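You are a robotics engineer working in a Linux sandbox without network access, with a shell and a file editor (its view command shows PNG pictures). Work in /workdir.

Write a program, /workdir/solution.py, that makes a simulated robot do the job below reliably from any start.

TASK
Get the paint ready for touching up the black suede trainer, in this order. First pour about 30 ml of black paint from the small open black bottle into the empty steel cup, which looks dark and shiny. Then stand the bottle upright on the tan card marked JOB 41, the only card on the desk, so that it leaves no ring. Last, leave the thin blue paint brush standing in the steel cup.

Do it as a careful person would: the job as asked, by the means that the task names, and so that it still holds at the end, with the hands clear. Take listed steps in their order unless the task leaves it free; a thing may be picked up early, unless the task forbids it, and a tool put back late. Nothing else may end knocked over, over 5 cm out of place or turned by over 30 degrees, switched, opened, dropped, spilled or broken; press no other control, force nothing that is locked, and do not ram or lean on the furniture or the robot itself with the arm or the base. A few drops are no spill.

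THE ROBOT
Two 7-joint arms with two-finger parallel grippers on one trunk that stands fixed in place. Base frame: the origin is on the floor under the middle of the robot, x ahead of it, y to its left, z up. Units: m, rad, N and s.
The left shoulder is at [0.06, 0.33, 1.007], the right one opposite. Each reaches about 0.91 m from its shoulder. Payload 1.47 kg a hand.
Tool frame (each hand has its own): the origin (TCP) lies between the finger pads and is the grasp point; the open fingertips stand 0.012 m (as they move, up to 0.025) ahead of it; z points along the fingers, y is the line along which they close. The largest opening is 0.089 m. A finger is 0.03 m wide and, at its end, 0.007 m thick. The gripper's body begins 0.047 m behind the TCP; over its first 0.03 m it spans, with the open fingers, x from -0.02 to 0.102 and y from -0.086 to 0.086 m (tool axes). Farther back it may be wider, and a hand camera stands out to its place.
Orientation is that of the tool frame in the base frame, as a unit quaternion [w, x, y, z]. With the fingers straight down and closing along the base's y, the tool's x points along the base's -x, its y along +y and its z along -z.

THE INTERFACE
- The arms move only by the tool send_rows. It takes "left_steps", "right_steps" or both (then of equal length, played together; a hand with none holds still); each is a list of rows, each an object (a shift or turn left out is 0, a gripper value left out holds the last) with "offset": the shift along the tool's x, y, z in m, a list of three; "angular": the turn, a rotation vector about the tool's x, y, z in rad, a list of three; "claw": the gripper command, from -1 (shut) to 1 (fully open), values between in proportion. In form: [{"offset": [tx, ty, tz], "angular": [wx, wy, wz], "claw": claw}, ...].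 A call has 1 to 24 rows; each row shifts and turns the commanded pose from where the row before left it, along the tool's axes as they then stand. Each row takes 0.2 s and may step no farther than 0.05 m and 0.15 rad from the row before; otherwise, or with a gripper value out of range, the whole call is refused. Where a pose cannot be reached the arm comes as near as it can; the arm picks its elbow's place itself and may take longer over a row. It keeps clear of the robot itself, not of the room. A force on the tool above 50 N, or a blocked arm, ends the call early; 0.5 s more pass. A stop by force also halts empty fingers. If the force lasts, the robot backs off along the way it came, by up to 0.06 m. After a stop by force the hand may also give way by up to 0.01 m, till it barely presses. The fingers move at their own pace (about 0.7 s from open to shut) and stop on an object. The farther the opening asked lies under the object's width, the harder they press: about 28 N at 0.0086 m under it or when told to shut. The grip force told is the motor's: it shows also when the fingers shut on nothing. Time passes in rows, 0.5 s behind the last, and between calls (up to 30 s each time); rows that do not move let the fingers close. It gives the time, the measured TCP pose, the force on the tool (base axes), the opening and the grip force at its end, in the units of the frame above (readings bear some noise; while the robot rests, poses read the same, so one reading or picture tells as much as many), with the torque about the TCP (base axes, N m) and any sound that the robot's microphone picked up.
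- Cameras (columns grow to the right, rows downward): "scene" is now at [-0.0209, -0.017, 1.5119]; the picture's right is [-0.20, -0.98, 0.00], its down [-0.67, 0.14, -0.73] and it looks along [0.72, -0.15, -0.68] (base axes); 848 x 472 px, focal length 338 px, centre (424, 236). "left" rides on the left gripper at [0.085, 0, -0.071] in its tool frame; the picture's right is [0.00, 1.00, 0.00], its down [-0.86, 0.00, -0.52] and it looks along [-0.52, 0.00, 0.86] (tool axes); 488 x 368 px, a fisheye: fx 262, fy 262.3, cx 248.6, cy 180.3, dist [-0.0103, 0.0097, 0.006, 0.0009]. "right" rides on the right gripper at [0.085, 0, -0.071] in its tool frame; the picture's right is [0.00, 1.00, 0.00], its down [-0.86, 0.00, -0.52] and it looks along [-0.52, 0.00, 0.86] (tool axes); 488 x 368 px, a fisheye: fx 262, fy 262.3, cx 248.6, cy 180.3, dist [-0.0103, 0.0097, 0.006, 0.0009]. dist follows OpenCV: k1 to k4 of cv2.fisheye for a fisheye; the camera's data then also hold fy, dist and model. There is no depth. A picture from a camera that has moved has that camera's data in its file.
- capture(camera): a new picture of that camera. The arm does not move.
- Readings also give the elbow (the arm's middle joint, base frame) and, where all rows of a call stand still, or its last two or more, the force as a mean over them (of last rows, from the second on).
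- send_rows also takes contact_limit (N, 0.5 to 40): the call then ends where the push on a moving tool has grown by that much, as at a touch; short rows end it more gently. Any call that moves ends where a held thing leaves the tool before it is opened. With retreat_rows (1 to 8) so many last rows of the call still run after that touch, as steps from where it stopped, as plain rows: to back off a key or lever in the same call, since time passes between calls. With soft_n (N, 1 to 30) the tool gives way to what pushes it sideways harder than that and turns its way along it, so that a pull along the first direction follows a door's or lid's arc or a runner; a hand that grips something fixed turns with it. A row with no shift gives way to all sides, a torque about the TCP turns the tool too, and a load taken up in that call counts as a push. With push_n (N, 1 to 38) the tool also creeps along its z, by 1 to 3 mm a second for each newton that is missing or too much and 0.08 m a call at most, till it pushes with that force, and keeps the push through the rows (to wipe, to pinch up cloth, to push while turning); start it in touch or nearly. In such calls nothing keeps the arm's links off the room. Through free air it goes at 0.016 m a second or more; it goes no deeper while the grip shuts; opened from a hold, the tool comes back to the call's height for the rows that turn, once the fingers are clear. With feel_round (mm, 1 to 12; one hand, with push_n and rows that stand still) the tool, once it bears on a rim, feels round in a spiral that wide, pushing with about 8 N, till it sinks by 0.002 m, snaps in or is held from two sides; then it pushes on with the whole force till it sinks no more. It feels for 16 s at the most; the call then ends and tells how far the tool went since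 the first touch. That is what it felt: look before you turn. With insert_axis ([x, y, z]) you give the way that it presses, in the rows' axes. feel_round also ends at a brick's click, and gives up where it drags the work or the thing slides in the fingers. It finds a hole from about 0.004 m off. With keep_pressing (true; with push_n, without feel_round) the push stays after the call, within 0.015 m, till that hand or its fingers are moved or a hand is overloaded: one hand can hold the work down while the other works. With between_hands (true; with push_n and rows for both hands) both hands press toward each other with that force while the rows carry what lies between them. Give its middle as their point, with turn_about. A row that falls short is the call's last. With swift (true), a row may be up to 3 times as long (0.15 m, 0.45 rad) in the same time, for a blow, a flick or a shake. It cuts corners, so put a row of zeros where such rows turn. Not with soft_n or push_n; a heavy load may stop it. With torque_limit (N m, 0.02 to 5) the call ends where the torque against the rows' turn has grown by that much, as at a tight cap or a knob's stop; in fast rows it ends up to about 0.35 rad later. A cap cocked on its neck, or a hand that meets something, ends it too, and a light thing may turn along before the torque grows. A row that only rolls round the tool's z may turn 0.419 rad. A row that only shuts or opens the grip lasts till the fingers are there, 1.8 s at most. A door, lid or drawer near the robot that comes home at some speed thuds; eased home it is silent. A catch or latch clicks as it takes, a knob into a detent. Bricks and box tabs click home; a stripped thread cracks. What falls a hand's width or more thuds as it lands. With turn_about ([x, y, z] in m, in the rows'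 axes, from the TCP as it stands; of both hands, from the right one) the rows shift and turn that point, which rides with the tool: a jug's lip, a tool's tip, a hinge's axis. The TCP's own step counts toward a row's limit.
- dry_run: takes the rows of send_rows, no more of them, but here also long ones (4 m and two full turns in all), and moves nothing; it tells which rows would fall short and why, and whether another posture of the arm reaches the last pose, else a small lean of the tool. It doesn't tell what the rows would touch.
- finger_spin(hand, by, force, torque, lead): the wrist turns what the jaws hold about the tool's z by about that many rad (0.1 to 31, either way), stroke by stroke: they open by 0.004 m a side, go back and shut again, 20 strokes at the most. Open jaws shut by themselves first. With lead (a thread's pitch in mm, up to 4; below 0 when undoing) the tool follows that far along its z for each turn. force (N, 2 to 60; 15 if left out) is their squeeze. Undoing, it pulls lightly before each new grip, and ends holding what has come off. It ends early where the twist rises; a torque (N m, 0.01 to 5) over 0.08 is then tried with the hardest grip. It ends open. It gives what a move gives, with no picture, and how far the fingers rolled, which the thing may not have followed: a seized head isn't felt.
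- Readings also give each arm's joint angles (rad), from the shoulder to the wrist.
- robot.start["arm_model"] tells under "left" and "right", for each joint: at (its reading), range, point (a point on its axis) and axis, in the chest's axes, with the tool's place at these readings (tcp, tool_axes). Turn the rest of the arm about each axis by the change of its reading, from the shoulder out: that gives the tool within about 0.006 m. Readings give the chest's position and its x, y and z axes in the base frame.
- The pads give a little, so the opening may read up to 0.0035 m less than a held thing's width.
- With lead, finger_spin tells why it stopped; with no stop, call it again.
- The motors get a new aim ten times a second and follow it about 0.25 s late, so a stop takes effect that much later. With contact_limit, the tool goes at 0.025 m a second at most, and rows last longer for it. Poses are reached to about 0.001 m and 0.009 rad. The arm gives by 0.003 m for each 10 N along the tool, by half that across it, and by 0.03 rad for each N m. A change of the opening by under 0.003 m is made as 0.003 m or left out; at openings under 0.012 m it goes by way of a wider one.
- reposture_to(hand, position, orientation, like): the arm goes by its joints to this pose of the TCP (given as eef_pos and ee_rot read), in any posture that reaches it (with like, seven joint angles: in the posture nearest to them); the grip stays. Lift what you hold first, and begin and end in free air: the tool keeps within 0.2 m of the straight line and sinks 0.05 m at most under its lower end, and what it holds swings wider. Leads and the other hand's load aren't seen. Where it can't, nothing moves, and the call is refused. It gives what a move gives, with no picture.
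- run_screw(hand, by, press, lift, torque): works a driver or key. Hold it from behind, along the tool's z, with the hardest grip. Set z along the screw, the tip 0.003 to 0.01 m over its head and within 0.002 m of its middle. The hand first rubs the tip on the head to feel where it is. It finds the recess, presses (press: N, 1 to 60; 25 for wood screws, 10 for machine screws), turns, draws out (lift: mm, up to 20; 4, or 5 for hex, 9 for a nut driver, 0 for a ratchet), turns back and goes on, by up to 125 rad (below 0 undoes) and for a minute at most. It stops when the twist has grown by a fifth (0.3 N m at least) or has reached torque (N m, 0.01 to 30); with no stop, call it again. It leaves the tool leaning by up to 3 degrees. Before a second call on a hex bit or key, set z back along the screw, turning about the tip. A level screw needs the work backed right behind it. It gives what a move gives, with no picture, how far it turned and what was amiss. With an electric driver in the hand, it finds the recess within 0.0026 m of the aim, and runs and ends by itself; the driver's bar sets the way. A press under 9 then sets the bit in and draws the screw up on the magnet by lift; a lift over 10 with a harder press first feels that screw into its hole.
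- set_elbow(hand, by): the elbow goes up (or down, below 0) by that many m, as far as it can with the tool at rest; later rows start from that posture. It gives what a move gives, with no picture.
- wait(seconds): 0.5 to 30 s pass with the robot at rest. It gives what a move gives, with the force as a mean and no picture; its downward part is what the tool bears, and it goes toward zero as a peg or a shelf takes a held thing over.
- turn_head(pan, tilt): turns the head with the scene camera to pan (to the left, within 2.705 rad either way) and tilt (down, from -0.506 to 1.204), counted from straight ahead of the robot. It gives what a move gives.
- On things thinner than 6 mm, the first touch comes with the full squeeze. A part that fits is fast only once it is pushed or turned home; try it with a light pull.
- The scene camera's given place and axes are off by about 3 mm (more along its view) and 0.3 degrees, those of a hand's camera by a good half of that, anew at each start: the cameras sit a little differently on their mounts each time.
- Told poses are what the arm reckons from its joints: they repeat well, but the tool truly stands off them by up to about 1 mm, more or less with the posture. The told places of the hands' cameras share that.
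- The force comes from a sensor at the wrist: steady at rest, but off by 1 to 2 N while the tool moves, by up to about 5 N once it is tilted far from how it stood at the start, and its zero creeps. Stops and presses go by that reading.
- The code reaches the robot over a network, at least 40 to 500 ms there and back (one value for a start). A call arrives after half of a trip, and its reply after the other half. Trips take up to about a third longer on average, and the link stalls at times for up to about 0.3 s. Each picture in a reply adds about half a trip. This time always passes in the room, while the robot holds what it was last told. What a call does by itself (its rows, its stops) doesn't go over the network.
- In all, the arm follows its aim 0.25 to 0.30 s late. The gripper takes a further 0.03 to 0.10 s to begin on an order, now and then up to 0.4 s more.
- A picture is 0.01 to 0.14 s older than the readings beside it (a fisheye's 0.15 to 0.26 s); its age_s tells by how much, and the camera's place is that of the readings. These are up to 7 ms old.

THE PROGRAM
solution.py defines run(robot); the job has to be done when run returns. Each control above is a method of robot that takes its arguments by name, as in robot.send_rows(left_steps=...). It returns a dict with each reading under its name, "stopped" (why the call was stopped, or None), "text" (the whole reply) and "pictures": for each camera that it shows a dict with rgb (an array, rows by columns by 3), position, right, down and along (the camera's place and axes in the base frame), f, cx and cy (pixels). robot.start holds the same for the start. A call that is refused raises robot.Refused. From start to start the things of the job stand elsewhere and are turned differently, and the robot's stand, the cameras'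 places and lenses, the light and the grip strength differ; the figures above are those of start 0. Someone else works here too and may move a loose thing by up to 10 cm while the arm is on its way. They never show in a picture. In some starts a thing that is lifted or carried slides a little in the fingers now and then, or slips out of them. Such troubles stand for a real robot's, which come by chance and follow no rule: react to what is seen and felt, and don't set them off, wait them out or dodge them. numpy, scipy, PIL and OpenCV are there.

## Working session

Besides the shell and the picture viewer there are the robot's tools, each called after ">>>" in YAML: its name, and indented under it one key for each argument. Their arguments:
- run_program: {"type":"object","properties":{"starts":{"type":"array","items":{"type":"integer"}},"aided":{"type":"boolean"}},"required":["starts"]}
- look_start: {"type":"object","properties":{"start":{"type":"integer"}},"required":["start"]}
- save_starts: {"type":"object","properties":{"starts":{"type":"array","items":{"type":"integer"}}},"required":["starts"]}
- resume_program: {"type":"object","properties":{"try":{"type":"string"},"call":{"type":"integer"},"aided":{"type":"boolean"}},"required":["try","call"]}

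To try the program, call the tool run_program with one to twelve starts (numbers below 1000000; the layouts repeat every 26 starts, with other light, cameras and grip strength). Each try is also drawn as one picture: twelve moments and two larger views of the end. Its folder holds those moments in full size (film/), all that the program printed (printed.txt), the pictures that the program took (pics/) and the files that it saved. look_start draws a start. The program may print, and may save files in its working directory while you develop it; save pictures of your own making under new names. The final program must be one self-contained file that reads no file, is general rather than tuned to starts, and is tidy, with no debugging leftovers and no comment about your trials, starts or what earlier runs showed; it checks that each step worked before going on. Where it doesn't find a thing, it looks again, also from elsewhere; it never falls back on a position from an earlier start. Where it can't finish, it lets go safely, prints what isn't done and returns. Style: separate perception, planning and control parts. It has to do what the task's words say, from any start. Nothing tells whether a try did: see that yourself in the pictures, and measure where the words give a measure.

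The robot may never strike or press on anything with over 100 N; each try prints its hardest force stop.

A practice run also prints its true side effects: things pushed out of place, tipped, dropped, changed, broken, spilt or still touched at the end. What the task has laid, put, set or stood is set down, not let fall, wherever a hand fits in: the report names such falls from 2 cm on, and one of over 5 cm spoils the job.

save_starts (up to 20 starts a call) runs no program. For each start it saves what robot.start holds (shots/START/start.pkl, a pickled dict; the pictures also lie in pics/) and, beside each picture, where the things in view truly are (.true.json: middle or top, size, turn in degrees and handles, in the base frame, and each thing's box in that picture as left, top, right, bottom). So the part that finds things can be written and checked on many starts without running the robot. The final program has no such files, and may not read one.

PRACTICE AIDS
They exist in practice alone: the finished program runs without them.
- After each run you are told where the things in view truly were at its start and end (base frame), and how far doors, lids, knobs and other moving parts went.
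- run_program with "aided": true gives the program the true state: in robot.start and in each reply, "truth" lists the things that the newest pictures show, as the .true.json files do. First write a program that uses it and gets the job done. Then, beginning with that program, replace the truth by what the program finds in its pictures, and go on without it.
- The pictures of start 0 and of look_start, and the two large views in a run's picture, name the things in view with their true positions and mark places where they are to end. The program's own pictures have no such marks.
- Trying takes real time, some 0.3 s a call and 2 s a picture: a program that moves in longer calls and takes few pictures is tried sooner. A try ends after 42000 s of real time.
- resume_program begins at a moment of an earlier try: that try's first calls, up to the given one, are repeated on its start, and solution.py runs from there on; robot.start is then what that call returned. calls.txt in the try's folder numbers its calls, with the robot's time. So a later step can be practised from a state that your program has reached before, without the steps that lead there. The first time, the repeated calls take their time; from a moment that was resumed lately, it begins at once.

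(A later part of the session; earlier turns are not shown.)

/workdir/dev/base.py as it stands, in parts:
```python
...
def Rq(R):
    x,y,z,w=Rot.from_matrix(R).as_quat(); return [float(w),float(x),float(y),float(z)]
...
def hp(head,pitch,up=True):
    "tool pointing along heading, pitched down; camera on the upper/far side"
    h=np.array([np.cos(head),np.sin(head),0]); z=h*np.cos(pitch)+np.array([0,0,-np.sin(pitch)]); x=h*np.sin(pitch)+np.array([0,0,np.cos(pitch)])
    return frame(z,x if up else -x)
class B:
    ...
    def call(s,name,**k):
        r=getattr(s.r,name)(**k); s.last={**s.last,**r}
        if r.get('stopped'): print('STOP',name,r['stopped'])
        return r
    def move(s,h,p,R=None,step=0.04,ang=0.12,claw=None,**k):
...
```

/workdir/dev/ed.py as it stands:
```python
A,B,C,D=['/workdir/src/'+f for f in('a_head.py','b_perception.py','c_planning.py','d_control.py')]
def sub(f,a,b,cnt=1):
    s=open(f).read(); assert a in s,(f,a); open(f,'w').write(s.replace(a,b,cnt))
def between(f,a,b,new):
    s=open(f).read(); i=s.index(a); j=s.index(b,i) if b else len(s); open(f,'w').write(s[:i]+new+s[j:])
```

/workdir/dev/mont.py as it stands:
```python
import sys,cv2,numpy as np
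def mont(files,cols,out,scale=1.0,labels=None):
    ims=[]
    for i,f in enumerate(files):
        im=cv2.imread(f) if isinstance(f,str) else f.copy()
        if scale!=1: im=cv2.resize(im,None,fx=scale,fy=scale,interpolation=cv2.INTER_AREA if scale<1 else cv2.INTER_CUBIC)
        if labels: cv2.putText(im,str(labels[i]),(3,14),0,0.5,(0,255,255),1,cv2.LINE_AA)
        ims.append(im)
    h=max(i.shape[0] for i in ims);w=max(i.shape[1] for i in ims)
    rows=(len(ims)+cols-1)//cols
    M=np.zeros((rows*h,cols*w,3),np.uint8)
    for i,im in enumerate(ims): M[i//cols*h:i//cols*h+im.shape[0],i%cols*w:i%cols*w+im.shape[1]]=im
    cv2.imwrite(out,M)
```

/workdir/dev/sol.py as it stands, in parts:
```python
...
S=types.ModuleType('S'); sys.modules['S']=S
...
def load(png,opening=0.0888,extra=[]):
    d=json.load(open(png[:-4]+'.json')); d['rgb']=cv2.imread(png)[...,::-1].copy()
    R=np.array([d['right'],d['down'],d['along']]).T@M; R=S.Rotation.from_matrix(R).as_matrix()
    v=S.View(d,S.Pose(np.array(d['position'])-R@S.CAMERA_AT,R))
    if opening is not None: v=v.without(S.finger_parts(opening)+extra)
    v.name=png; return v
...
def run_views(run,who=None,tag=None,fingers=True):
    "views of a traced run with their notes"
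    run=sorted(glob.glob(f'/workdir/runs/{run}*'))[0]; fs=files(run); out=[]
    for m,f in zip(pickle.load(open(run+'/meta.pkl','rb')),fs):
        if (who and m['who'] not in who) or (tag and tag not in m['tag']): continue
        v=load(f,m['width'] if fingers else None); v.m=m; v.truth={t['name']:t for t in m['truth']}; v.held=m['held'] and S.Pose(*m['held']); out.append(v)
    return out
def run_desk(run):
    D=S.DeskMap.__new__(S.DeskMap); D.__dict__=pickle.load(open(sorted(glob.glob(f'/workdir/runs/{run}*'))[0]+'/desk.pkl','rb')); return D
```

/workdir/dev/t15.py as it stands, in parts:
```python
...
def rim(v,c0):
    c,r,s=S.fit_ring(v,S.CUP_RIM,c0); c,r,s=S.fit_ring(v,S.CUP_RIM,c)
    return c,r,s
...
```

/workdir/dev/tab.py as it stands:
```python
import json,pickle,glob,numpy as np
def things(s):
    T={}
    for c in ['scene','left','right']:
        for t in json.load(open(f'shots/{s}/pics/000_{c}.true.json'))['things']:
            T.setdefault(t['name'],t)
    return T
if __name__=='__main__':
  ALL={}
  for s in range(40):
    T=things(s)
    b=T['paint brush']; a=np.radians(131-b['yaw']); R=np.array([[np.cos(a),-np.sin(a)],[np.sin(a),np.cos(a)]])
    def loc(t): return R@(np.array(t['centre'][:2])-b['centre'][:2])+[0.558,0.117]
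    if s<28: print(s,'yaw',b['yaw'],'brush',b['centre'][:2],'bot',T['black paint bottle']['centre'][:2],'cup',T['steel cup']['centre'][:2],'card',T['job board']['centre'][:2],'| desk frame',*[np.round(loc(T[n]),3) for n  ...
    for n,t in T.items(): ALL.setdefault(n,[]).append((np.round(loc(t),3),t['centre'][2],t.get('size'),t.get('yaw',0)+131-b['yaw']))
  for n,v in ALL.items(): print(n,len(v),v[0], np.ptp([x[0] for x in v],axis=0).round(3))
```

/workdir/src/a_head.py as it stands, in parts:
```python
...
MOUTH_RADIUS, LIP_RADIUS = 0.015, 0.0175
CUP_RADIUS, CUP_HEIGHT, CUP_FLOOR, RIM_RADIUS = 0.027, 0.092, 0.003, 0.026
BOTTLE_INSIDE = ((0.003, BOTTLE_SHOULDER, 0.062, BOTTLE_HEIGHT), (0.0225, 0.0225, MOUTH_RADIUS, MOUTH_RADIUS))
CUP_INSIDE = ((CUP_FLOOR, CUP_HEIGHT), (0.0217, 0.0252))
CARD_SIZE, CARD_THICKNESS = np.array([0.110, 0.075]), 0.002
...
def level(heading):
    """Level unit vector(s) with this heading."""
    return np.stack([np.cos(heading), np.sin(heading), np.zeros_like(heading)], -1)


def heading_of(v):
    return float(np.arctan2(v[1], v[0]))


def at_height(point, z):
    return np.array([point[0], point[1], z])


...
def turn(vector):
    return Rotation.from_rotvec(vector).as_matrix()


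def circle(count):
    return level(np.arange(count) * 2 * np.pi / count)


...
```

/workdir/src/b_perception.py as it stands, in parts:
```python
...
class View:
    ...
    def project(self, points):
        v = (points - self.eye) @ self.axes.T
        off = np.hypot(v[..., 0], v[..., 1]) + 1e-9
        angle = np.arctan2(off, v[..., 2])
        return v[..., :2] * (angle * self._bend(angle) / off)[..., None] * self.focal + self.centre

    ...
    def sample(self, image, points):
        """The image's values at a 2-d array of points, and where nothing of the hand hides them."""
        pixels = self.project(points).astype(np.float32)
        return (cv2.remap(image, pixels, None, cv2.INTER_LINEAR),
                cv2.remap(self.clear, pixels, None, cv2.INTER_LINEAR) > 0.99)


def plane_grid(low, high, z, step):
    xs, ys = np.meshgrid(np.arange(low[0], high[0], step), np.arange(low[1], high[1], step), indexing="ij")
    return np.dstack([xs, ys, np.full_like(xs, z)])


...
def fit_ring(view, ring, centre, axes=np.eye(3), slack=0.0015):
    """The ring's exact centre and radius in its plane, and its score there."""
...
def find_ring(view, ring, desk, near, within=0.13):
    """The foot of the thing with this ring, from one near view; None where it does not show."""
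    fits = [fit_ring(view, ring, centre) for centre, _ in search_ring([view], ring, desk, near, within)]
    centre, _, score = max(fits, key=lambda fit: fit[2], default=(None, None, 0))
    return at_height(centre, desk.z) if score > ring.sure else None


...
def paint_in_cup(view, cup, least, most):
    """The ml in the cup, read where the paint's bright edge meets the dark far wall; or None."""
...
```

View /workdir/dev/m.png

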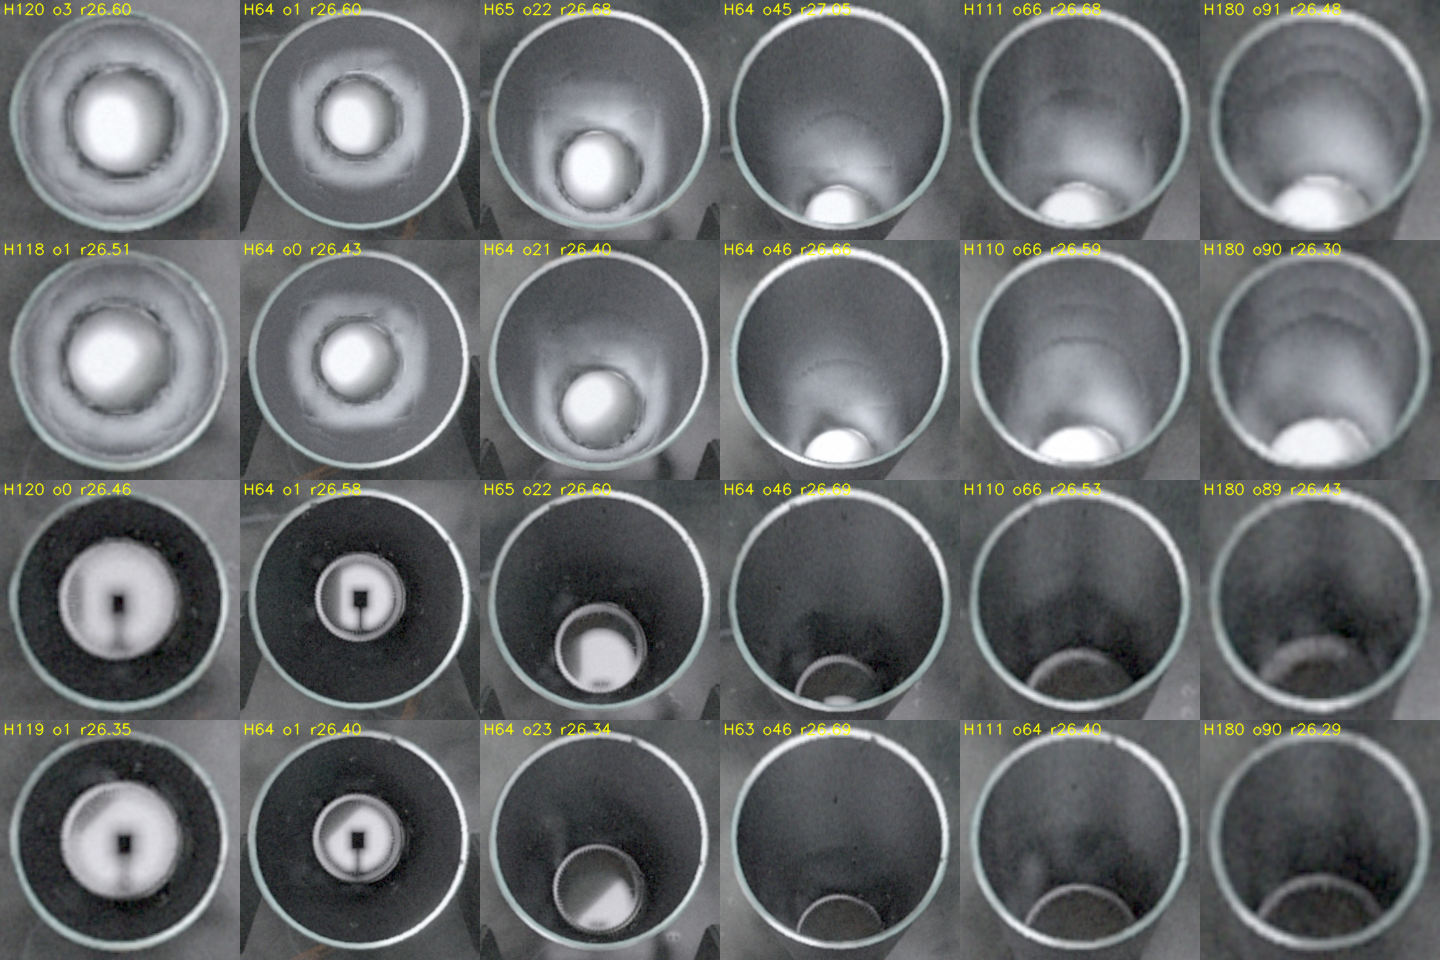

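```bash
cd /workdir; cat > dev/t24.py <<'E'
from t15 import *
from scipy import ndimage, optimize
cup=np.array([0.73,-0.335,0.792])
def fine_rim(v,c):
    img=v.rgb.mean(2); sp=S.circle(90); rs=np.arange(0.023,0.030,0.00005); r0=0.0264
    for it in range(2):
        a=cv2.remap(img,v.project(c+sp[:,None]*rs[None,:,None]).astype(np.float32),None,cv2.INTER_CUBIC)
        g=ndimage.gaussian_filter1d(a,4,axis=1,order=1); r=(rs[g.argmax(1)]+rs[g.argmin(1)])/2
        f=optimize.least_squares(lambda x:(r-x[0]-sp[:,:2]@x[1:])*1000,[r0,0,0],loss='cauchy',f_scale=0.1,x_scale=0.001).x
        c=c+np.append(f[1:],0)
    return c,f[0],np.median(rs[g.argmax(1)]),np.median(rs[g.argmin(1)])
if __name__=='__main__':
  for run,d0 in (('012_start0',0.087),('013_start0',0.072)):
    fs=sorted(glob.glob(f'runs/{run}/pics/*right.png'))[-19:]; data=[]
    for f in fs[:18]:
        v=load(f,None); c,r,s=rim(v,cup); c,r,ri,ro=fine_rim(v,c); img=v.rgb.mean(2)
        H=(v.eye-c)[2]; o=S.at_height(v.eye-c,0); k=H/(H+d0); cen=c+o*(1-k); rho=(0.0225 if d0<0.08 else 0.0205)*k; sp=S.circle(90)
        for it in range(3):
            rs=rho+np.arange(-0.0013,0.0013,0.00004)
            a=cv2.remap(img,v.project(cen+sp[:,None]*rs[None,:,None]).astype(np.float32),None,cv2.INTER_CUBIC)
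            g=-ndimage.gaussian_filter1d(a,3,axis=1,order=1); rr=rs[g.argmax(1)]; P=cen+sp*rr[:,None]
            ok=(np.linalg.norm((P-c)[:,:2],axis=1)<0.0235)&(g.max(1)>0.15*np.percentile(g.max(1),90))
            if ok.mean()<0.6: break
            x=optimize.least_squares(lambda x:(rr-x[0]-sp[:,:2]@x[1:])[ok]*1000,[rho,0,0],loss='cauchy',f_scale=0.1,x_scale=0.001).x
            cen=cen+np.append(x[1:],0); rho=x[0]
        on=np.linalg.norm(o); kk=1-(cen-c)@o/on**2
        print(run[:3],f"H{H*1000:.1f} o{on*1000:.1f} c{np.round((c-cup)*1000,1)[:2]} rim {r*1000:.2f} ({ri*1000:.2f}-{ro*1000:.2f}) ok{ok.mean():.2f} rho{rho*1000:.2f}", f"d{(H/kk-H)*1000:.1f} r{rho/kk*1000:.2f}" if on>0.015 and ok.mean()>0.6 else f"r(d0){rho/k*1000:.2f}")
        data.append((v.eye,c,P[ok]))
    def res(x):
        out=[]
        for e,c,P in data:
            H=(e-c)[2]; Q=e+(P-e)*(H+x[0])/H; out.append((np.linalg.norm((Q-c)[:,:2],axis=1)-x[1])*262/(H+x[0]))
        return np.concatenate(out)
    f=optimize.least_squares(res,[d0,0.022],loss='cauchy',f_scale=0.3,x_scale=0.001); print('joint depth, r',f.x*1000,'level',92-f.x[0]*1000,np.median(np.abs(f.fun)))
E
python3 dev/t24.py; python3 - <<'E'
import cv2,numpy as np
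a=[cv2.imread(f) for f in('/workdir/runs/012_start0/pics/077_right.png','/workdir/runs/013_start0/pics/268_right.png')]
im=np.hstack([(255*(x[90:330,140:360]/255)**0.55).astype(np.uint8) for x in a]); cv2.imwrite('/workdir/dev/m.png',cv2.resize(im,None,fx=3,fy=3,interpolation=cv2.INTER_CUBIC))
E
```

```text
012 H119.6 o2.6 c[-0.8 -1.4] rim 26.52 (25.85-27.30) ok1.00 rho11.39 r(d0)19.68
012 H63.8 o0.9 c[-0.8 -1.6] rim 26.72 (26.10-27.30) ok0.97 rho8.49 r(d0)20.06
012 H65.1 o21.8 c[-0.3 -1.6] rim 26.88 (26.10-27.65) ok0.99 rho9.32 d89.1 r22.07
012 H64.0 o45.6 c[ 0.4 -1.4] rim 26.95 (26.13-27.80) ok0.34 rho8.69 r(d0)20.50
012 H111.0 o65.7 c[ 0.1 -1.5] rim 26.58 (25.73-27.40) ok0.28 rho11.49 r(d0)20.50
012 H179.8 o90.8 c[-0.1 -1.1] rim 26.47 (25.45-27.50) ok0.29 rho13.82 r(d0)20.50
012 H118.3 o1.1 c[-1.1 -1.2] rim 26.58 (25.85-27.30) ok1.00 rho11.58 r(d0)20.10
012 H64.5 o0.3 c[-0.7 -1.6] rim 26.59 (25.95-27.20) ok1.00 rho8.49 r(d0)19.94
012 H64.3 o20.6 c[-0.4 -1.2] rim 26.63 (25.90-27.35) ok0.91 rho9.17 d90.5 r22.07
012 H64.1 o46.1 c[-0.3 -1.2] rim 26.63 (25.80-27.45) ok0.33 rho8.70 r(d0)20.50
012 H110.5 o65.9 c[-0.6 -0.8] rim 26.49 (25.65-27.30) ok0.29 rho11.47 r(d0)20.50
012 H179.5 o89.5 c[-0.9 -0.7] rim 26.41 (25.40-27.40) ok0.29 rho13.81 r(d0)20.50
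012 H118.7 o1.5 c[-1.2 -0.7] rim 26.49 (25.70-27.30) ok1.00 rho11.25 r(d0)19.50
012 H64.9 o1.2 c[-1.2 -1.2] rim 26.70 (26.10-27.30) ok0.97 rho8.45 r(d0)19.78
012 H64.7 o21.5 c[-0.6 -1.3] rim 26.86 (26.05-27.65) ok1.00 rho9.12 d94.7 r22.46
012 H64.1 o45.3 c[-0.2 -1.7] rim 27.00 (26.15-27.83) ok0.34 rho8.70 r(d0)20.50
012 H110.3 o65.6 c[-0.3 -1.2] rim 26.60 (25.75-27.45) ok0.29 rho11.46 r(d0)20.50
012 H180.0 o89.4 c[-0.3 -1.2] rim 26.42 (25.35-27.45) ok0.30 rho13.82 r(d0)20.50
joint depth, r [88.949  22.1386] level 3.0509502143632545 1.089660115292905
013 H120.0 o0.4 c[-1.  -1.1] rim 26.45 (25.65-27.30) ok1.00 rho14.38 r(d0)23.00
013 H63.6 o0.8 c[-0.9 -1.6] rim 26.69 (26.05-27.30) ok1.00 rho10.79 r(d0)23.02
013 H65.3 o22.2 c[-0.2 -1.5] rim 26.87 (26.10-27.63) ok1.00 rho10.99 d75.8 r23.76
013 H63.9 o45.7 c[ 0.3 -1.6] rim 26.89 (26.05-27.75) ok0.38 rho10.58 r(d0)22.50
013 H110.3 o66.3 c[ 0.1 -1.4] rim 26.56 (25.70-27.43) ok0.33 rho13.61 r(d0)22.50
013 H179.7 o89.4 c[-0.1 -1.1] rim 26.41 (25.35-27.45) ok0.33 rho16.06 r(d0)22.50
013 H119.3 o1.5 c[-0.9 -1.3] rim 26.40 (25.60-27.23) ok1.00 rho14.30 r(d0)22.92
013 H64.5 o0.7 c[-0.7 -1.7] rim 26.59 (25.90-27.20) ok1.00 rho10.87 r(d0)23.00
013 H64.5 o22.3 c[-0.6 -1.3] rim 26.54 (25.80-27.30) ok0.98 rho10.72 d71.3 r22.57
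013 H62.8 o45.9 c[-0.1 -1. ] rim 26.66 (25.85-27.50) ok0.40 rho10.48 r(d0)22.50
013 H111.5 o64.1 c[-0.6 -1. ] rim 26.41 (25.55-27.25) ok0.38 rho13.67 r(d0)22.50
013 H180.3 o89.9 c[-1.  -0.6] rim 26.27 (25.23-27.30) ok0.36 rho16.08 r(d0)22.50
013 H119.7 o1.0 c[-1.1 -0.8] rim 26.42 (25.65-27.23) ok1.00 rho14.34 r(d0)22.97
013 H64.5 o0.6 c[-1.  -1.1] rim 26.77 (26.15-27.40) ok1.00 rho10.90 r(d0)23.07
013 H64.1 o21.4 c[-0.6 -1.4] rim 26.88 (26.05-27.70) ok1.00 rho10.88 d76.9 r23.93
013 H65.2 o44.2 c[-0.4 -1.6] rim 26.87 (26.00-27.70) ok0.41 rho10.69 r(d0)22.50
013 H110.4 o65.4 c[-0.2 -1.4] rim 26.61 (25.75-27.45) ok0.32 rho13.62 r(d0)22.50
013 H179.0 o90.1 c[-0.3 -1.3] rim 26.45 (25.35-27.50) ok0.29 rho16.05 r(d0)22.50
joint depth, r [74.3287 23.7391] level 17.671260672867916 0.658137803923359
```

View /workdir/dev/m.png

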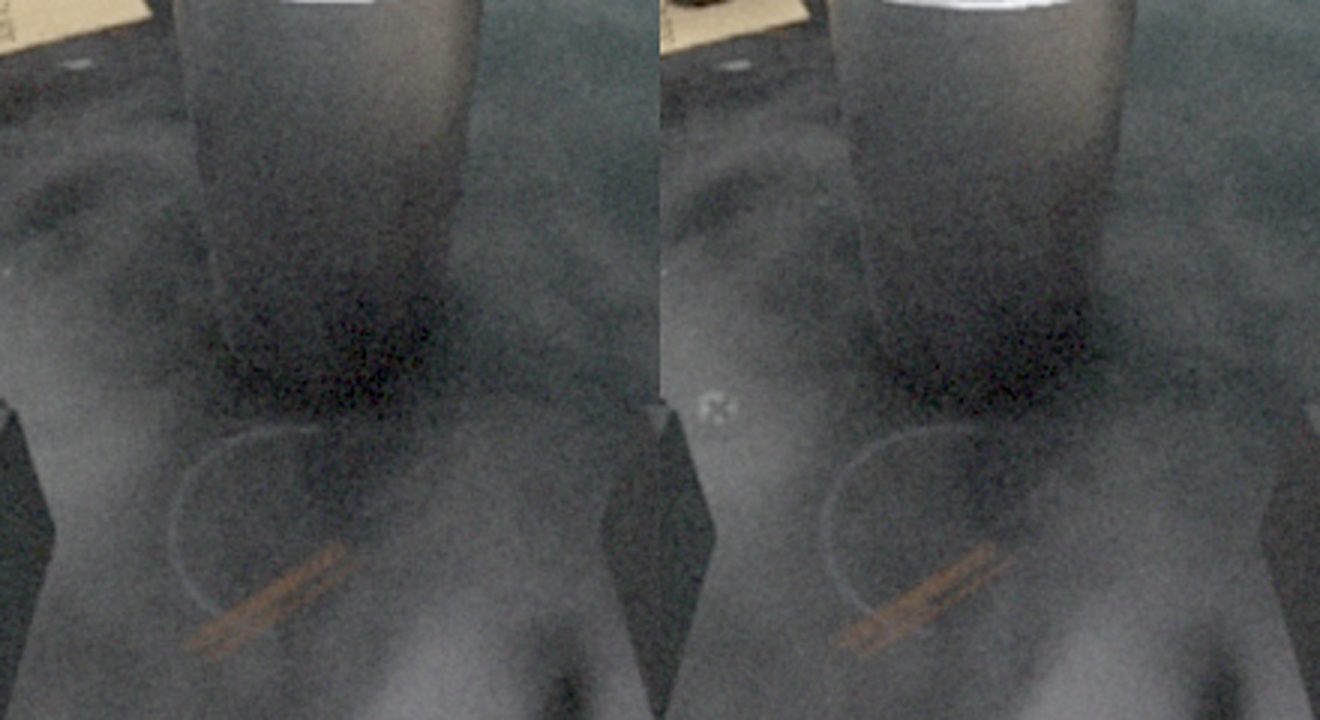

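```bash
cd /workdir; grep -n "VIEW 2[2-7]" runs/011_start0/log.txt | cut -c1-200; sed -n 68,92p runs/011_start0/calls.txt | tr '\n' ';'; cat dev/base.py > solution.py; cat >> solution.py <<'E'

CAM=np.array([0.085,0,-0.071])
def run(robot):
    b=B(robot)
    b.call('reposture_to',hand='right',position=[0.55,-0.2,1.08],orientation=Rq(hp(0.2,np.radians(50))),like=[0,0,0,1.8,0,0.8,0])
    r=b.call('capture',camera='right')
    cup=np.array([t['centre'] for t in r['truth'] if t['name']=='black paint bottle'][0])+[0,0,0.037]; print(cup)
    f=np.arctan2(cup[1]+0.33,cup[0]-0.06)
    def go(head,pitch,off,H,c=cup,look=True,**k):
        R=hp(head,np.radians(pitch)); e=c+np.array([-off*np.cos(head),-off*np.sin(head),H])
        b.move('right',e-R@CAM,R,claw=1.0,**k)
        if look: b.call('wait',seconds=0.5); b.call('capture',camera='right')
    for head in (f,f+0.5):
        go(head,50,0.0,0.25,look=False)
        for off,H in ((0,0.11),(0,0.065),(-0.012,0.065),(0.012,0.065),(0.024,0.065),(0.036,0.065)):
            go(head,50,off,H,step=0.02)
        go(head,50,0.0,0.25,look=False)
E
```

```text
49:  VIEW 22 left pick_bottle  black paint bottle[0.544, 0.384, 0.737]t0 steel cup[0.73, -0.335, 0.746]t0 paint brush[0.558, 0.117, 0.712]t22
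52:  VIEW 23 left pick_bottle  black paint bottle[0.544, 0.383, 0.737]t0 steel cup[0.73, -0.335, 0.746]t0 paint brush[0.558, 0.117, 0.712]t22
75:  VIEW 24 left check_grip  black paint bottle[0.494, -0.197, 0.9]t0 steel cup[0.73, -0.335, 0.746]t0 paint brush[0.558, 0.117, 0.712]t22
98:  VIEW 25 right pick_bottle  black paint bottle[0.493, -0.198, 0.737]t0 steel cup[0.73, -0.335, 0.746]t0 paint brush[0.558, 0.117, 0.712]t22
102:  VIEW 26 right pick_bottle  black paint bottle[0.493, -0.198, 0.737]t0 steel cup[0.73, -0.335, 0.746]t0 paint brush[0.558, 0.117, 0.712]t22
105:  VIEW 27 right pick_bottle  black paint bottle[0.493, -0.2, 0.737]t0 steel cup[0.73, -0.335, 0.746]t0 paint brush[0.558, 0.117, 0.712]t22
68 141.6 s send_rows;69 144.3 s send_rows;70 144.4 s capture;71 146.1 s send_rows;72 150.3 s send_rows;73 150.5 s capture;74 152.4 s send_rows;75 152.5 s capture;76 156.1 s send_rows;77 160.4 s send_rows;78 161.4 s dry_run;79 164.3 s send_rows;80 164.4 s capture;81 164.7 s capture;82 165.0 s dry_run;83 166.8 s send_rows;84 169.5 s send_rows;85 172.2 s wait;86 172.3 s capture;87 175.0 s send_rows;88 175.2 s capture;89 175.7 s dry_run;90 177.9 s send_rows;91 181.0 s send_rows;92 181.1 s capture;
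```

```bash
cd /workdir; sed -n 54,68p runs/011_start0/calls.txt | tr '\n' ';'; sed -n 76,97p runs/011_start0/log.txt | cut -c1-130
```

```text
54 108.2 s capture;55 108.5 s dry_run;56 110.8 s send_rows;57 114.7 s send_rows;58 116.7 s send_rows;59 119.7 s send_rows;60 121.1 s wait;61 122.4 s send_rows;62 125.7 s send_rows;63 127.5 s send_rows;64 130.5 s send_rows;65 135.5 s reposture_to;66 138.6 s send_rows;67 138.8 s dry_run;68 141.6 s send_rows;   refit_bottle (array([ 25. ,  -0.2, -28.3]), 'tilt', 0.6, array([ 0.4935, -0.1973,  0.902 ]))
   ranked (18, 21, 4.91)
110.8 l send_rows p[ 0.4936 -0.1984  0.9019] w0.0476 F[-0.6, 0.3, -0.1] q[ 1.45  0.56 -0.56  1.95  0.25 -0.    0.18] 
114.7 l send_rows p[ 0.4938 -0.1984  0.7767] w0.0476 F[-0.8, 0.3, 0.3] q[ 1.28  0.83 -0.36  1.9   0.26 -0.26  0.21] 
116.7 l send_rows p[ 0.4939 -0.1983  0.749 ] w0.0476 F[-0.6, 0.5, 0.1] q[ 1.25  0.89 -0.34  1.87  0.26 -0.3   0.22] 
119.7 l send_rows p[ 0.4942 -0.1989  0.7381] w0.0476 F[-0.9, 0.4, 1.3] q[ 1.25  0.92 -0.33  1.86  0.26 -0.31  0.22] stopped in row
121.1 l wait p[ 0.4942 -0.1989  0.7381] w0.0476 F[-0.91, 0.25, 1.2] q[ 1.25  0.92 -0.33  1.86  0.26 -0.31  0.22] 
122.4 l send_rows p[ 0.4942 -0.1989  0.7381] w0.0696 F[-0.82, 0.3, 1.23] q[ 1.25  0.92 -0.33  1.86  0.26 -0.31  0.22] 
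125.7 l send_rows p[ 0.4943 -0.1983  0.8308] w0.0696 F[-0.5, 0.4, 1.1] q[ 1.34  0.7  -0.43  1.94  0.26 -0.16  0.18] 
127.5 l send_rows p[ 0.4949 -0.198   0.9416] w0.0696 F[-0.7, 0.3, 0.9] q[ 1.51  0.5  -0.64  1.93  0.22  0.08  0.18] 
130.5 l send_rows p[0.3271 0.0059 1.0996] w0.0696 F[-0.7, 0.4, 1.0] q[ 3.05  1.08 -2.35  2.52  0.95  0.83 -0.41] 
135.5 l reposture_to p[0.3798 0.4496 1.0999] w0.0696 F[0.6, 0.6, 0.7] q[-0.33 -0.89 -0.06  2.56  0.06  0.96 -0.21] 
   ranked (82, 169, 3.37)
   ranked (66, 105, 4.86)
   ranked (76, 169, 3.41)
   ranked (75, 105, 4.91)
   ranked (78, 169, 3.37)
   ranked (82, 105, 4.95)
138.6 r send_rows p[ 0.3799 -0.4506  1.0976] w0.0699 F[0.18, 0.15, -0.12] q[ 0.11 -0.97 -0.36  2.56 -0.36  1.    0.13] 
   ranked (32, 33, 8.5)
141.6 r send_rows p[ 0.4943 -0.1976  0.9817] w0.0699 F[0.0, 0.2, 0.2] q[-0.37 -0.52  0.72  2.67 -0.65  0.21  1.23] 
144.3 r send_rows p[ 0.4934 -0.1978  0.8309] w0.0699 F[0.0, 0.1, 0.3] q[-1.25 -0.92  1.63  2.73 -0.7  -0.42  1.7 ] 
```

>>> resume_program:
  try: "011_start0"
  call: 65
  aided: true

```text
start 0: the program ran to its end; ended at 176 s after 42 calls; force stops 0; side effects: none; picture: runs/014_start0/film.png
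truly, at the start (base frame, m): black paint bottle middle [0.544, 0.384, 0.737], turned 101.0 degrees; steel cup middle [0.73, -0.335, 0.746], turned 158.0 degrees; job board middle [0.826, -0.113, 0.701], turned 148.0 degrees; paint brush middle [0.558, 0.117, 0.712], turned 131.0 degrees; suede trainer middle [0.569, -0.075, 0.756], turned 125.0 degrees; black paint cap middle [0.49, 0.215, 0.709], turned 15.0 degrees
truly, at the end (base frame, m): black paint bottle middle [0.493, -0.198, 0.737], turned 88.0 degrees; steel cup middle [0.73, -0.335, 0.746], turned 158.0 degrees; job board middle [0.826, -0.113, 0.701], turned 148.0 degrees; paint brush middle [0.558, 0.117, 0.712], turned 131.0 degrees; suede trainer middle [0.569, -0.075, 0.756], turned 125.0 degrees; sauce cap middle [0.697, 0.386, 0.902], turned -78.0 degrees; ticket button middle [0.754, 0.048, 0.801], slid to -0.0 (shut 0.0, open 0.002); phone middle [0.554, 0.135, 0.704], turned 1.0 degrees; ticket printer middle [0.726, 0.078, 0.751], turned 0.0 degrees; empty sachet middle [0.615, 0.136, 0.701], its own corners [[0.6, 0.113, 0.7], [0.63, 0.114, 0.7], [0.629, 0.159, 0.7], [0.599, 0.158, 0.7]], 100% lying open; lock button middle [0.539, 0.3, 0.714], slid to -0.0 (shut 0.0, open 0.001); unlock button middle [0.532, 0.292, 0.714], slid to -0.0 (shut 0.0, open 0.001); find button middle [0.524, 0.284, 0.714], slid to -0.0 (shut 0.0, open 0.001); key remote middle [0.526, 0.288, 0.707], turned 46.0 degrees; sauce bottle middle [0.697, 0.386, 0.804], turned -78.0 degrees
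truly, parts that move: brass key turns from -100 (shut) to 100 (open) degrees: -0 at the start, -0 to -0 on the way, -0 at the end; padlock key turns from 0 (shut) to 90 (open) degrees: -0 at the start, -0 to -0 on the way, -0 at the end; padlock shackle turns from 0 (shut) to -180 (open) degrees: -183.6 at the start, -183.6 to -183.6 on the way, -183.6 at the end; pack lid turns from 0 (shut) to 140 (open) degrees: -0 at the start, -0 to -0 on the way, -0 at the end; ticket button slides from 0 (shut) to 2 (open) mm: -0 at the start, -0 to -0 on the way, -0 at the end; padlock key ring turns from -120 (shut) to 120 (open) degrees: -3.8 at the start, -3.8 to -3.8 on the way, -3.8 at the end; key ring turns from -20 (shut) to 150 (open) degrees: -1.2 at the start, -1.2 to -1.2 on the way, -1.2 at the end; lock button slides from 0 (shut) to 1 (open) mm: -0 at the start, -0 to -0 on the way, -0 at the end
[ 0.493 -0.198  0.774]
move right [ 0.474 -0.204  0.915] err [-0.0007  0.0002  0.0002] 0.006 t 139.7 q [0.279, -0.283, -0.094, 2.848, -0.422, -0.131, 0.318]
move right [ 0.474 -0.204  0.775] err [ 0.0013 -0.0002 -0.0002] 0.0044 t 142.0 q [-0.044, 0.403, 0.382, 2.808, 0.18, -0.759, -0.215]
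move right [ 0.474 -0.204  0.73 ] err [0.0003 0.0014 0.0001] 0.0037 t 145.3 q [-0.014, 0.623, 0.337, 2.738, 0.159, -0.906, -0.246]
move right [ 0.486 -0.2    0.73 ] err [-0.0001  0.0005 -0.0003] 0.0035 t 147.6 q [-0.009, 0.627, 0.333, 2.705, 0.164, -0.874, -0.251]
move right [ 0.463 -0.207  0.73 ] err [-0.0001 -0.0001 -0.0002] 0.0075 t 150.0 q [-0.01, 0.62, 0.332, 2.775, 0.161, -0.935, -0.246]
move right [ 0.451 -0.211  0.73 ] err [ 0.0001 -0.0002  0.0002] 0.0037 t 152.3 q [-0.023, 0.623, 0.332, 2.812, 0.14, -0.976, -0.236]
move right [ 0.44  -0.214  0.73 ] err [-0.0004 -0.0003 -0.0001] 0.0037 t 154.5 q [-0.024, 0.628, 0.33, 2.845, 0.133, -1.014, -0.23]
move right [ 0.474 -0.204  0.915] err [ 0.0003  0.0007 -0.0006] 0.0087 t 157.6 q [0.255, -0.272, -0.108, 2.822, -0.621, -0.115, 0.485]
move right [ 0.479 -0.212  0.915] err [ 0.0005  0.0001 -0.0005] 0.0036 t 159.2 q [1.29, -0.634, -1.297, 2.735, -0.641, 0.129, -0.283]
move right [ 0.479 -0.212  0.775] err [ 0.0005 -0.0001  0.0001] 0.0033 t 161.4 q [2.21, -0.569, -2.278, 2.738, -0.428, -0.414, -0.606]
move right [ 0.479 -0.212  0.73 ] err [-0.0001  0.0003 -0.0004] 0.0033 t 164.0 q [2.389, -0.719, -2.454, 2.691, -0.347, -0.532, -0.744]
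move right [ 0.488 -0.203  0.73 ] err [0.     0.0003 0.0008] 0.0034 t 166.2 q [2.426, -0.721, -2.45, 2.665, -0.314, -0.524, -0.737]
move right [ 0.471 -0.22   0.73 ] err [-0.0003  0.0004 -0.0004] 0.0018 t 168.6 q [2.37, -0.705, -2.478, 2.716, -0.4, -0.545, -0.721]
move right [ 0.463 -0.229  0.73 ] err [ 0.0001  0.0001 -0.0001] 0.0023 t 170.8 q [2.325, -0.7, -2.478, 2.742, -0.433, -0.545, -0.731]
move right [ 0.454 -0.238  0.73 ] err [ 0.     -0.0009 -0.0001] 0.0033 t 173.0 q [2.278, -0.695, -2.48, 2.766, -0.466, -0.545, -0.742]
move right [ 0.479 -0.212  0.915] err [-0.0006  0.0004  0.0004] 0.0058 t 176.3 q [1.297, -0.658, -1.311, 2.723, -0.733, 0.161, -0.202]
```

>>> resume_program:
  try: "011_start0"
  call: 165
  aided: true

```text
start 0: the program ran to its end; ended at 377 s after 42 calls; force stops 0; side effects: none; picture: runs/015_start0/film.png
truly, at the start (base frame, m): black paint bottle middle [0.544, 0.384, 0.737], turned 101.0 degrees; steel cup middle [0.73, -0.335, 0.746], turned 158.0 degrees; job board middle [0.826, -0.113, 0.701], turned 148.0 degrees; paint brush middle [0.558, 0.117, 0.712], turned 131.0 degrees; suede trainer middle [0.569, -0.075, 0.756], turned 125.0 degrees; black paint cap middle [0.49, 0.215, 0.709], turned 15.0 degrees
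truly, at the end (base frame, m): black paint bottle middle [0.828, -0.114, 0.739], turned 76.0 degrees; steel cup middle [0.73, -0.335, 0.746], turned 159.0 degrees; job board middle [0.826, -0.113, 0.701], turned 148.0 degrees; paint brush middle [0.558, 0.117, 0.712], turned 131.0 degrees; ticket button middle [0.754, 0.048, 0.801], slid to -0.0 (shut 0.0, open 0.002); ticket printer plug middle [0.975, 0.018, 0.85], turned 0.0 degrees; ticket printer cord middle [0.927, 0.005, 0.731]; ticket printer middle [0.726, 0.078, 0.751], turned 0.0 degrees; horsehair shoe brush middle [0.97, 0.13, 0.986], turned 10.0 degrees; suede trainer middle [0.569, -0.075, 0.756], turned 125.0 degrees; shoe lace middle [1.068, 0.122, 0.796]; sauce cap middle [0.697, 0.386, 0.902], turned -78.0 degrees; marker pen middle [1.1, 0.115, 0.979], turned 80.0 degrees; pack lid middle [0.801, 0.202, 0.711], turned to -0.0 degrees (shut 0.0, open 140.0); cigarette pack middle [0.761, 0.199, 0.711], turned -87.0 degrees; empty sachet middle [0.615, 0.136, 0.701], its own corners [[0.6, 0.113, 0.7], [0.63, 0.114, 0.7], [0.629, 0.159, 0.7], [0.599, 0.158, 0.7]], 100% lying open
truly, parts that move: lock button slides from 0 (shut) to 1 (open) mm: -0 at the start, -0 to -0 on the way, -0 at the end; unlock button slides from 0 (shut) to 1 (open) mm: -0 at the start, -0 to -0 on the way, -0 at the end; find button slides from 0 (shut) to 1 (open) mm: -0 at the start, -0 to -0 on the way, -0 at the end; ticket button slides from 0 (shut) to 2 (open) mm: -0 at the start, -0 to -0 on the way, -0 at the end; pack lid turns from 0 (shut) to 140 (open) degrees: -0 at the start, -0 to -0 on the way, -0 at the end; padlock shackle turns from 0 (shut) to -180 (open) degrees: -183.6 at the start, -183.6 to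 -183.6 on the way, -183.6 at the end
[ 0.828 -0.114  0.776]
move right [ 0.809 -0.119  0.917] err [0.0004 0.0006 0.0017] 0.0124 t 340.2 q [0.349, 0.738, -0.089, 1.438, 0.185, 0.265, -0.134]
move right [ 0.809 -0.119  0.777] err [-0.0008 -0.0003 -0.0004] 0.0062 t 342.5 q [0.325, 1.002, -0.044, 1.405, 0.192, 0.044, -0.147]
move right [ 0.809 -0.119  0.732] err [0.0005 0.0002 0.0003] 0.0059 t 345.1 q [0.307, 1.115, -0.019, 1.344, 0.187, -0.017, -0.152]
move right [ 0.821 -0.116  0.732] err [-0.0003  0.001   0.0001] 0.0019 t 347.2 q [0.316, 1.154, -0.033, 1.264, 0.183, 0.028, -0.145]
move right [ 0.798 -0.123  0.732] err [ 0.     -0.0006  0.0001] 0.0028 t 349.6 q [0.3, 1.075, -0.007, 1.424, 0.183, -0.058, -0.162]
move right [ 0.786 -0.126  0.732] err [-0.0003  0.0006 -0.0001] 0.0019 t 351.9 q [0.297, 1.04, 0.002, 1.494, 0.183, -0.093, -0.166]
move right [ 0.775 -0.129  0.732] err [-0.0001  0.0001 -0.0001] 0.0019 t 354.0 q [0.29, 1.009, 0.012, 1.562, 0.183, -0.129, -0.171]
move right [ 0.809 -0.119  0.917] err [ 0.0004 -0.0017  0.0003] 0.0085 t 357.1 q [0.36, 0.74, -0.105, 1.438, 0.206, 0.271, -0.145]
move right [ 0.814 -0.128  0.917] err [ 0.0004  0.0007 -0.0014] 0.0045 t 359.6 q [-0.045, 0.834, 0.375, 1.281, 0.26, 0.497, -0.834]
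move right [ 0.814 -0.128  0.777] err [ 0.0011 -0.0011  0.0013] 0.0064 t 361.7 q [-0.063, 1.084, 0.426, 1.274, 0.258, 0.279, -0.963]
move right [ 0.814 -0.128  0.732] err [ 0.0004 -0.0016  0.0008] 0.0037 t 365.1 q [-0.058, 1.189, 0.438, 1.218, 0.248, 0.243, -0.998]
move right [ 0.823 -0.119  0.732] err [-0.0001  0.0008 -0.0001] 0.0037 t 367.4 q [-0.019, 1.225, 0.415, 1.14, 0.241, 0.274, -0.969]
move right [ 0.805 -0.136  0.732] err [-0.0001  0.0005 -0.0001] 0.0025 t 369.8 q [-0.093, 1.161, 0.463, 1.292, 0.251, 0.208, -1.021]
move right [ 0.797 -0.144  0.732] err [0.0003 0.0002 0.0005] 0.0025 t 371.9 q [-0.127, 1.133, 0.482, 1.356, 0.255, 0.183, -1.042]
move right [ 0.788 -0.153  0.732] err [-0.0008  0.0002 -0.0004] 0.0071 t 374.1 q [-0.162, 1.107, 0.503, 1.428, 0.262, 0.148, -1.058]
move right [ 0.814 -0.128  0.917] err [ 0.0001 -0.0009 -0.0007] 0.0042 t 377.1 q [-0.066, 0.836, 0.401, 1.283, 0.227, 0.499, -0.819]
```

```bash
cd /workdir; cat > dev/t25.py <<'E'
from t15 import *
from scipy import ndimage, optimize
ims=[];lab=[]
for run,m0,d0 in (('014_start0',np.array([0.493,-0.198,0.774]),0.033),('015_start0',np.array([0.828,-0.114,0.776]),0.047)):
    fs=sorted(glob.glob(f'runs/{run}/pics/*right.png'))[-12:]; data=[]
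    for f in fs:
        v=load(f,None); c,r,s=S.fit_ring(v,S.BOTTLE_MOUTH,m0); c,r,s=S.fit_ring(v,S.BOTTLE_MOUTH,c); img=v.rgb.mean(2)
        G=c+S.plane_grid([-0.02]*2,[0.02]*2,0.0,0.04/240)@S.turn(S.heading_of(v.tool.R[:,2])*S.UP).T
        ims.append((255*(v.sample(v.rgb,G)[0]/255)**0.45).astype(np.uint8)[::-1,::-1,::-1].copy()); lab.append(f"H{(v.eye-c)[2]*1000:.0f} o{S.gap(v.eye,c)*1000:.0f} r{r*1000:.2f}")
        H=(v.eye-c)[2]; o=S.at_height(v.eye-c,0); k=H/(H+d0); cen=c+o*(1-k); rho=0.0205*k; sp=S.circle(120)
        rs=rho+np.arange(-0.002,0.002,0.00004)
        P=cen+sp[:,None]*rs[None,:,None]
        a=cv2.remap(img,v.project(P).astype(np.float32),None,cv2.INTER_CUBIC); a=ndimage.gaussian_filter1d(a,3,axis=1)*(np.linalg.norm((P-c)[...,:2],axis=2)<0.0142)
        i=a.argmax(1); Q=P[np.arange(120),i]; ok=(a.max(1)>14)&(i>8)&(i<len(rs)-8)&(np.linalg.norm((Q-c)[:,:2],axis=1)<0.0134)
        g=-ndimage.gaussian_filter1d(a,3,axis=1,order=1); Q2=P[np.arange(120),[min(len(rs)-1,j+g[n,j:j+20].argmax()) for n,j in enumerate(i)]]
        data.append((v.eye,c,Q[ok],Q2[ok])); print(ok.sum(),end=' ')
    for w,name in((2,'peak'),(3,'outer')):
        def res(x):
            out=[]
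            for dd in data:
                e,c,P=dd[0],dd[1],dd[w]
                H=(e-c)[2]; Q=e+(P-e)*(H+x[0])/H; out.append((np.linalg.norm((Q-c)[:,:2],axis=1)-x[1])*262/(H+x[0]))
            return np.concatenate(out)
        f=optimize.least_squares(res,[d0,0.021],loss='cauchy',f_scale=0.3,x_scale=0.001); print(name,'depth, r',f.x*1000,np.median(np.abs(f.fun)))
mont(ims,6,'dev/m.png',1,lab)
E
python3 dev/t25.py
```

```text
0 0 19 15 30 33 0 0 26 12 31 33 peak depth, r [33.9814 20.1719] 0.8384230026478591
outer depth, r [33.7833 20.8493] 0.7728457025649131
8 1 2 20 4 2 1 14 0 16 17 4 peak depth, r [46.8616 20.031 ] 1.1711815893445405
outer depth, r [45.0729 20.0672] 1.013314847333299
```

View /workdir/dev/m.png

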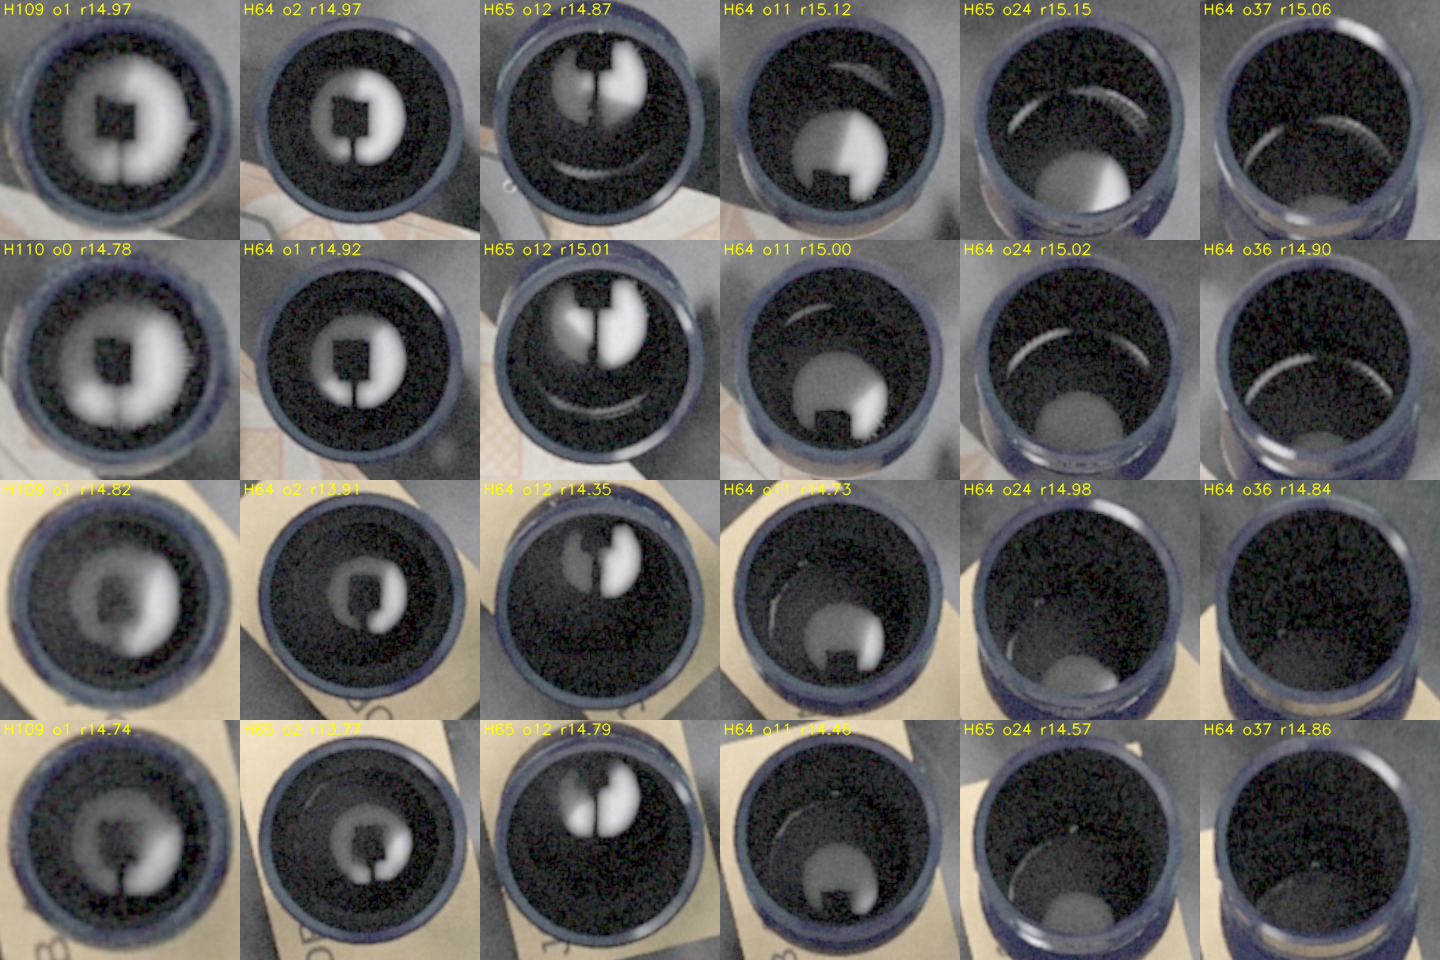

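```bash
cd /workdir; python3 - <<'E'
import sys; sys.path.insert(0,'dev')
from ed import *
sub(A,"0.027, 0.092, 0.003, 0.026","0.027, 0.092, 0.003, 0.0263")
sub(A,"(0.0217, 0.0252)","(0.0227, 0.0257)")
sub(A,"(0.0225, 0.0225, MOUTH_RADIUS","(0.0215, 0.0215, MOUTH_RADIUS")
E
cat > dev/t26.py <<'E'
from t15 import *
def gauge_views(runs):
    for run in runs:
        if run in('012','013'):
            fs=sorted(glob.glob(f'runs/{run}_start0/pics/*right.png'))[-19:]; D=run_desk('011_start0')
            yield run,[(load(fs[i],None),np.array([0.73,-0.335,D.z]),D,f'{i}') for i in(3,4,5,9,10,11,15,16,17)]
        else:
            D=run_desk(run); yield run,[(v,v.m['cup'],D,v.m['tag']) for v in run_views(run,who=['look_into_cup'],fingers=False)]
if __name__=='__main__':
  ims=[];lab=[]
  for run,vs in gauge_views(sys.argv[1:]):
    row=[]
    for v,c0,D,tag in vs:
        cup=S.find_ring(v,S.CUP_RIM,D,c0,0.03)
        if cup is None: continue
        far=S.heading_of(cup-v.eye)
        hs=np.arange(-0.016,0.036,0.00025); rad=np.interp(hs,*S.CUP_INSIDE)+0.0003; a=far+np.linspace(1.0,-1.0,80)
        P=cup+hs[::-1,None,None]*S.UP+rad[::-1,None,None]*S.level(a)[None]
        im=v.sample(v.rgb,P)[0]; prof=im[:,16:64].mean((1,2))
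        im=(255*np.clip(im/255,0,1)**0.55).astype(np.uint8)[...,::-1].copy()
        pl=np.zeros((208,50,3),np.uint8)
        cv2.polylines(pl,[np.c_[prof/prof[:-20].max()*48,np.arange(len(prof))].astype(np.int32)],False,(255,255,255))
        im=np.hstack([im,pl])
        for k in range(23,208,40): im[k,:6]=(0,255,0); im[k,78:84]=(0,255,0)
        ml=S.paint_in_cup(v,cup,-3,60) if len(S.paint_in_cup.__code__.co_varnames[:S.paint_in_cup.__code__.co_argcount])>2 else S.paint_in_cup(v,cup)
        row.append((im,f"{run[-2:]} {tag[:4]} {ml if ml is None else round(ml,1)}"))
    row=(row+[(np.zeros((208,130,3),np.uint8),'')]*12)[:9 if run in('012','013') else 6]; ims+=[r[0] for r in row]; lab+=[r[1] for r in row]
  mont(ims,12,'dev/m.png',1.0,lab)
E
python3 dev/t26.py 011_start0 011_start2 011_start23 011_start11 012 013
```

```text
(no output)
```

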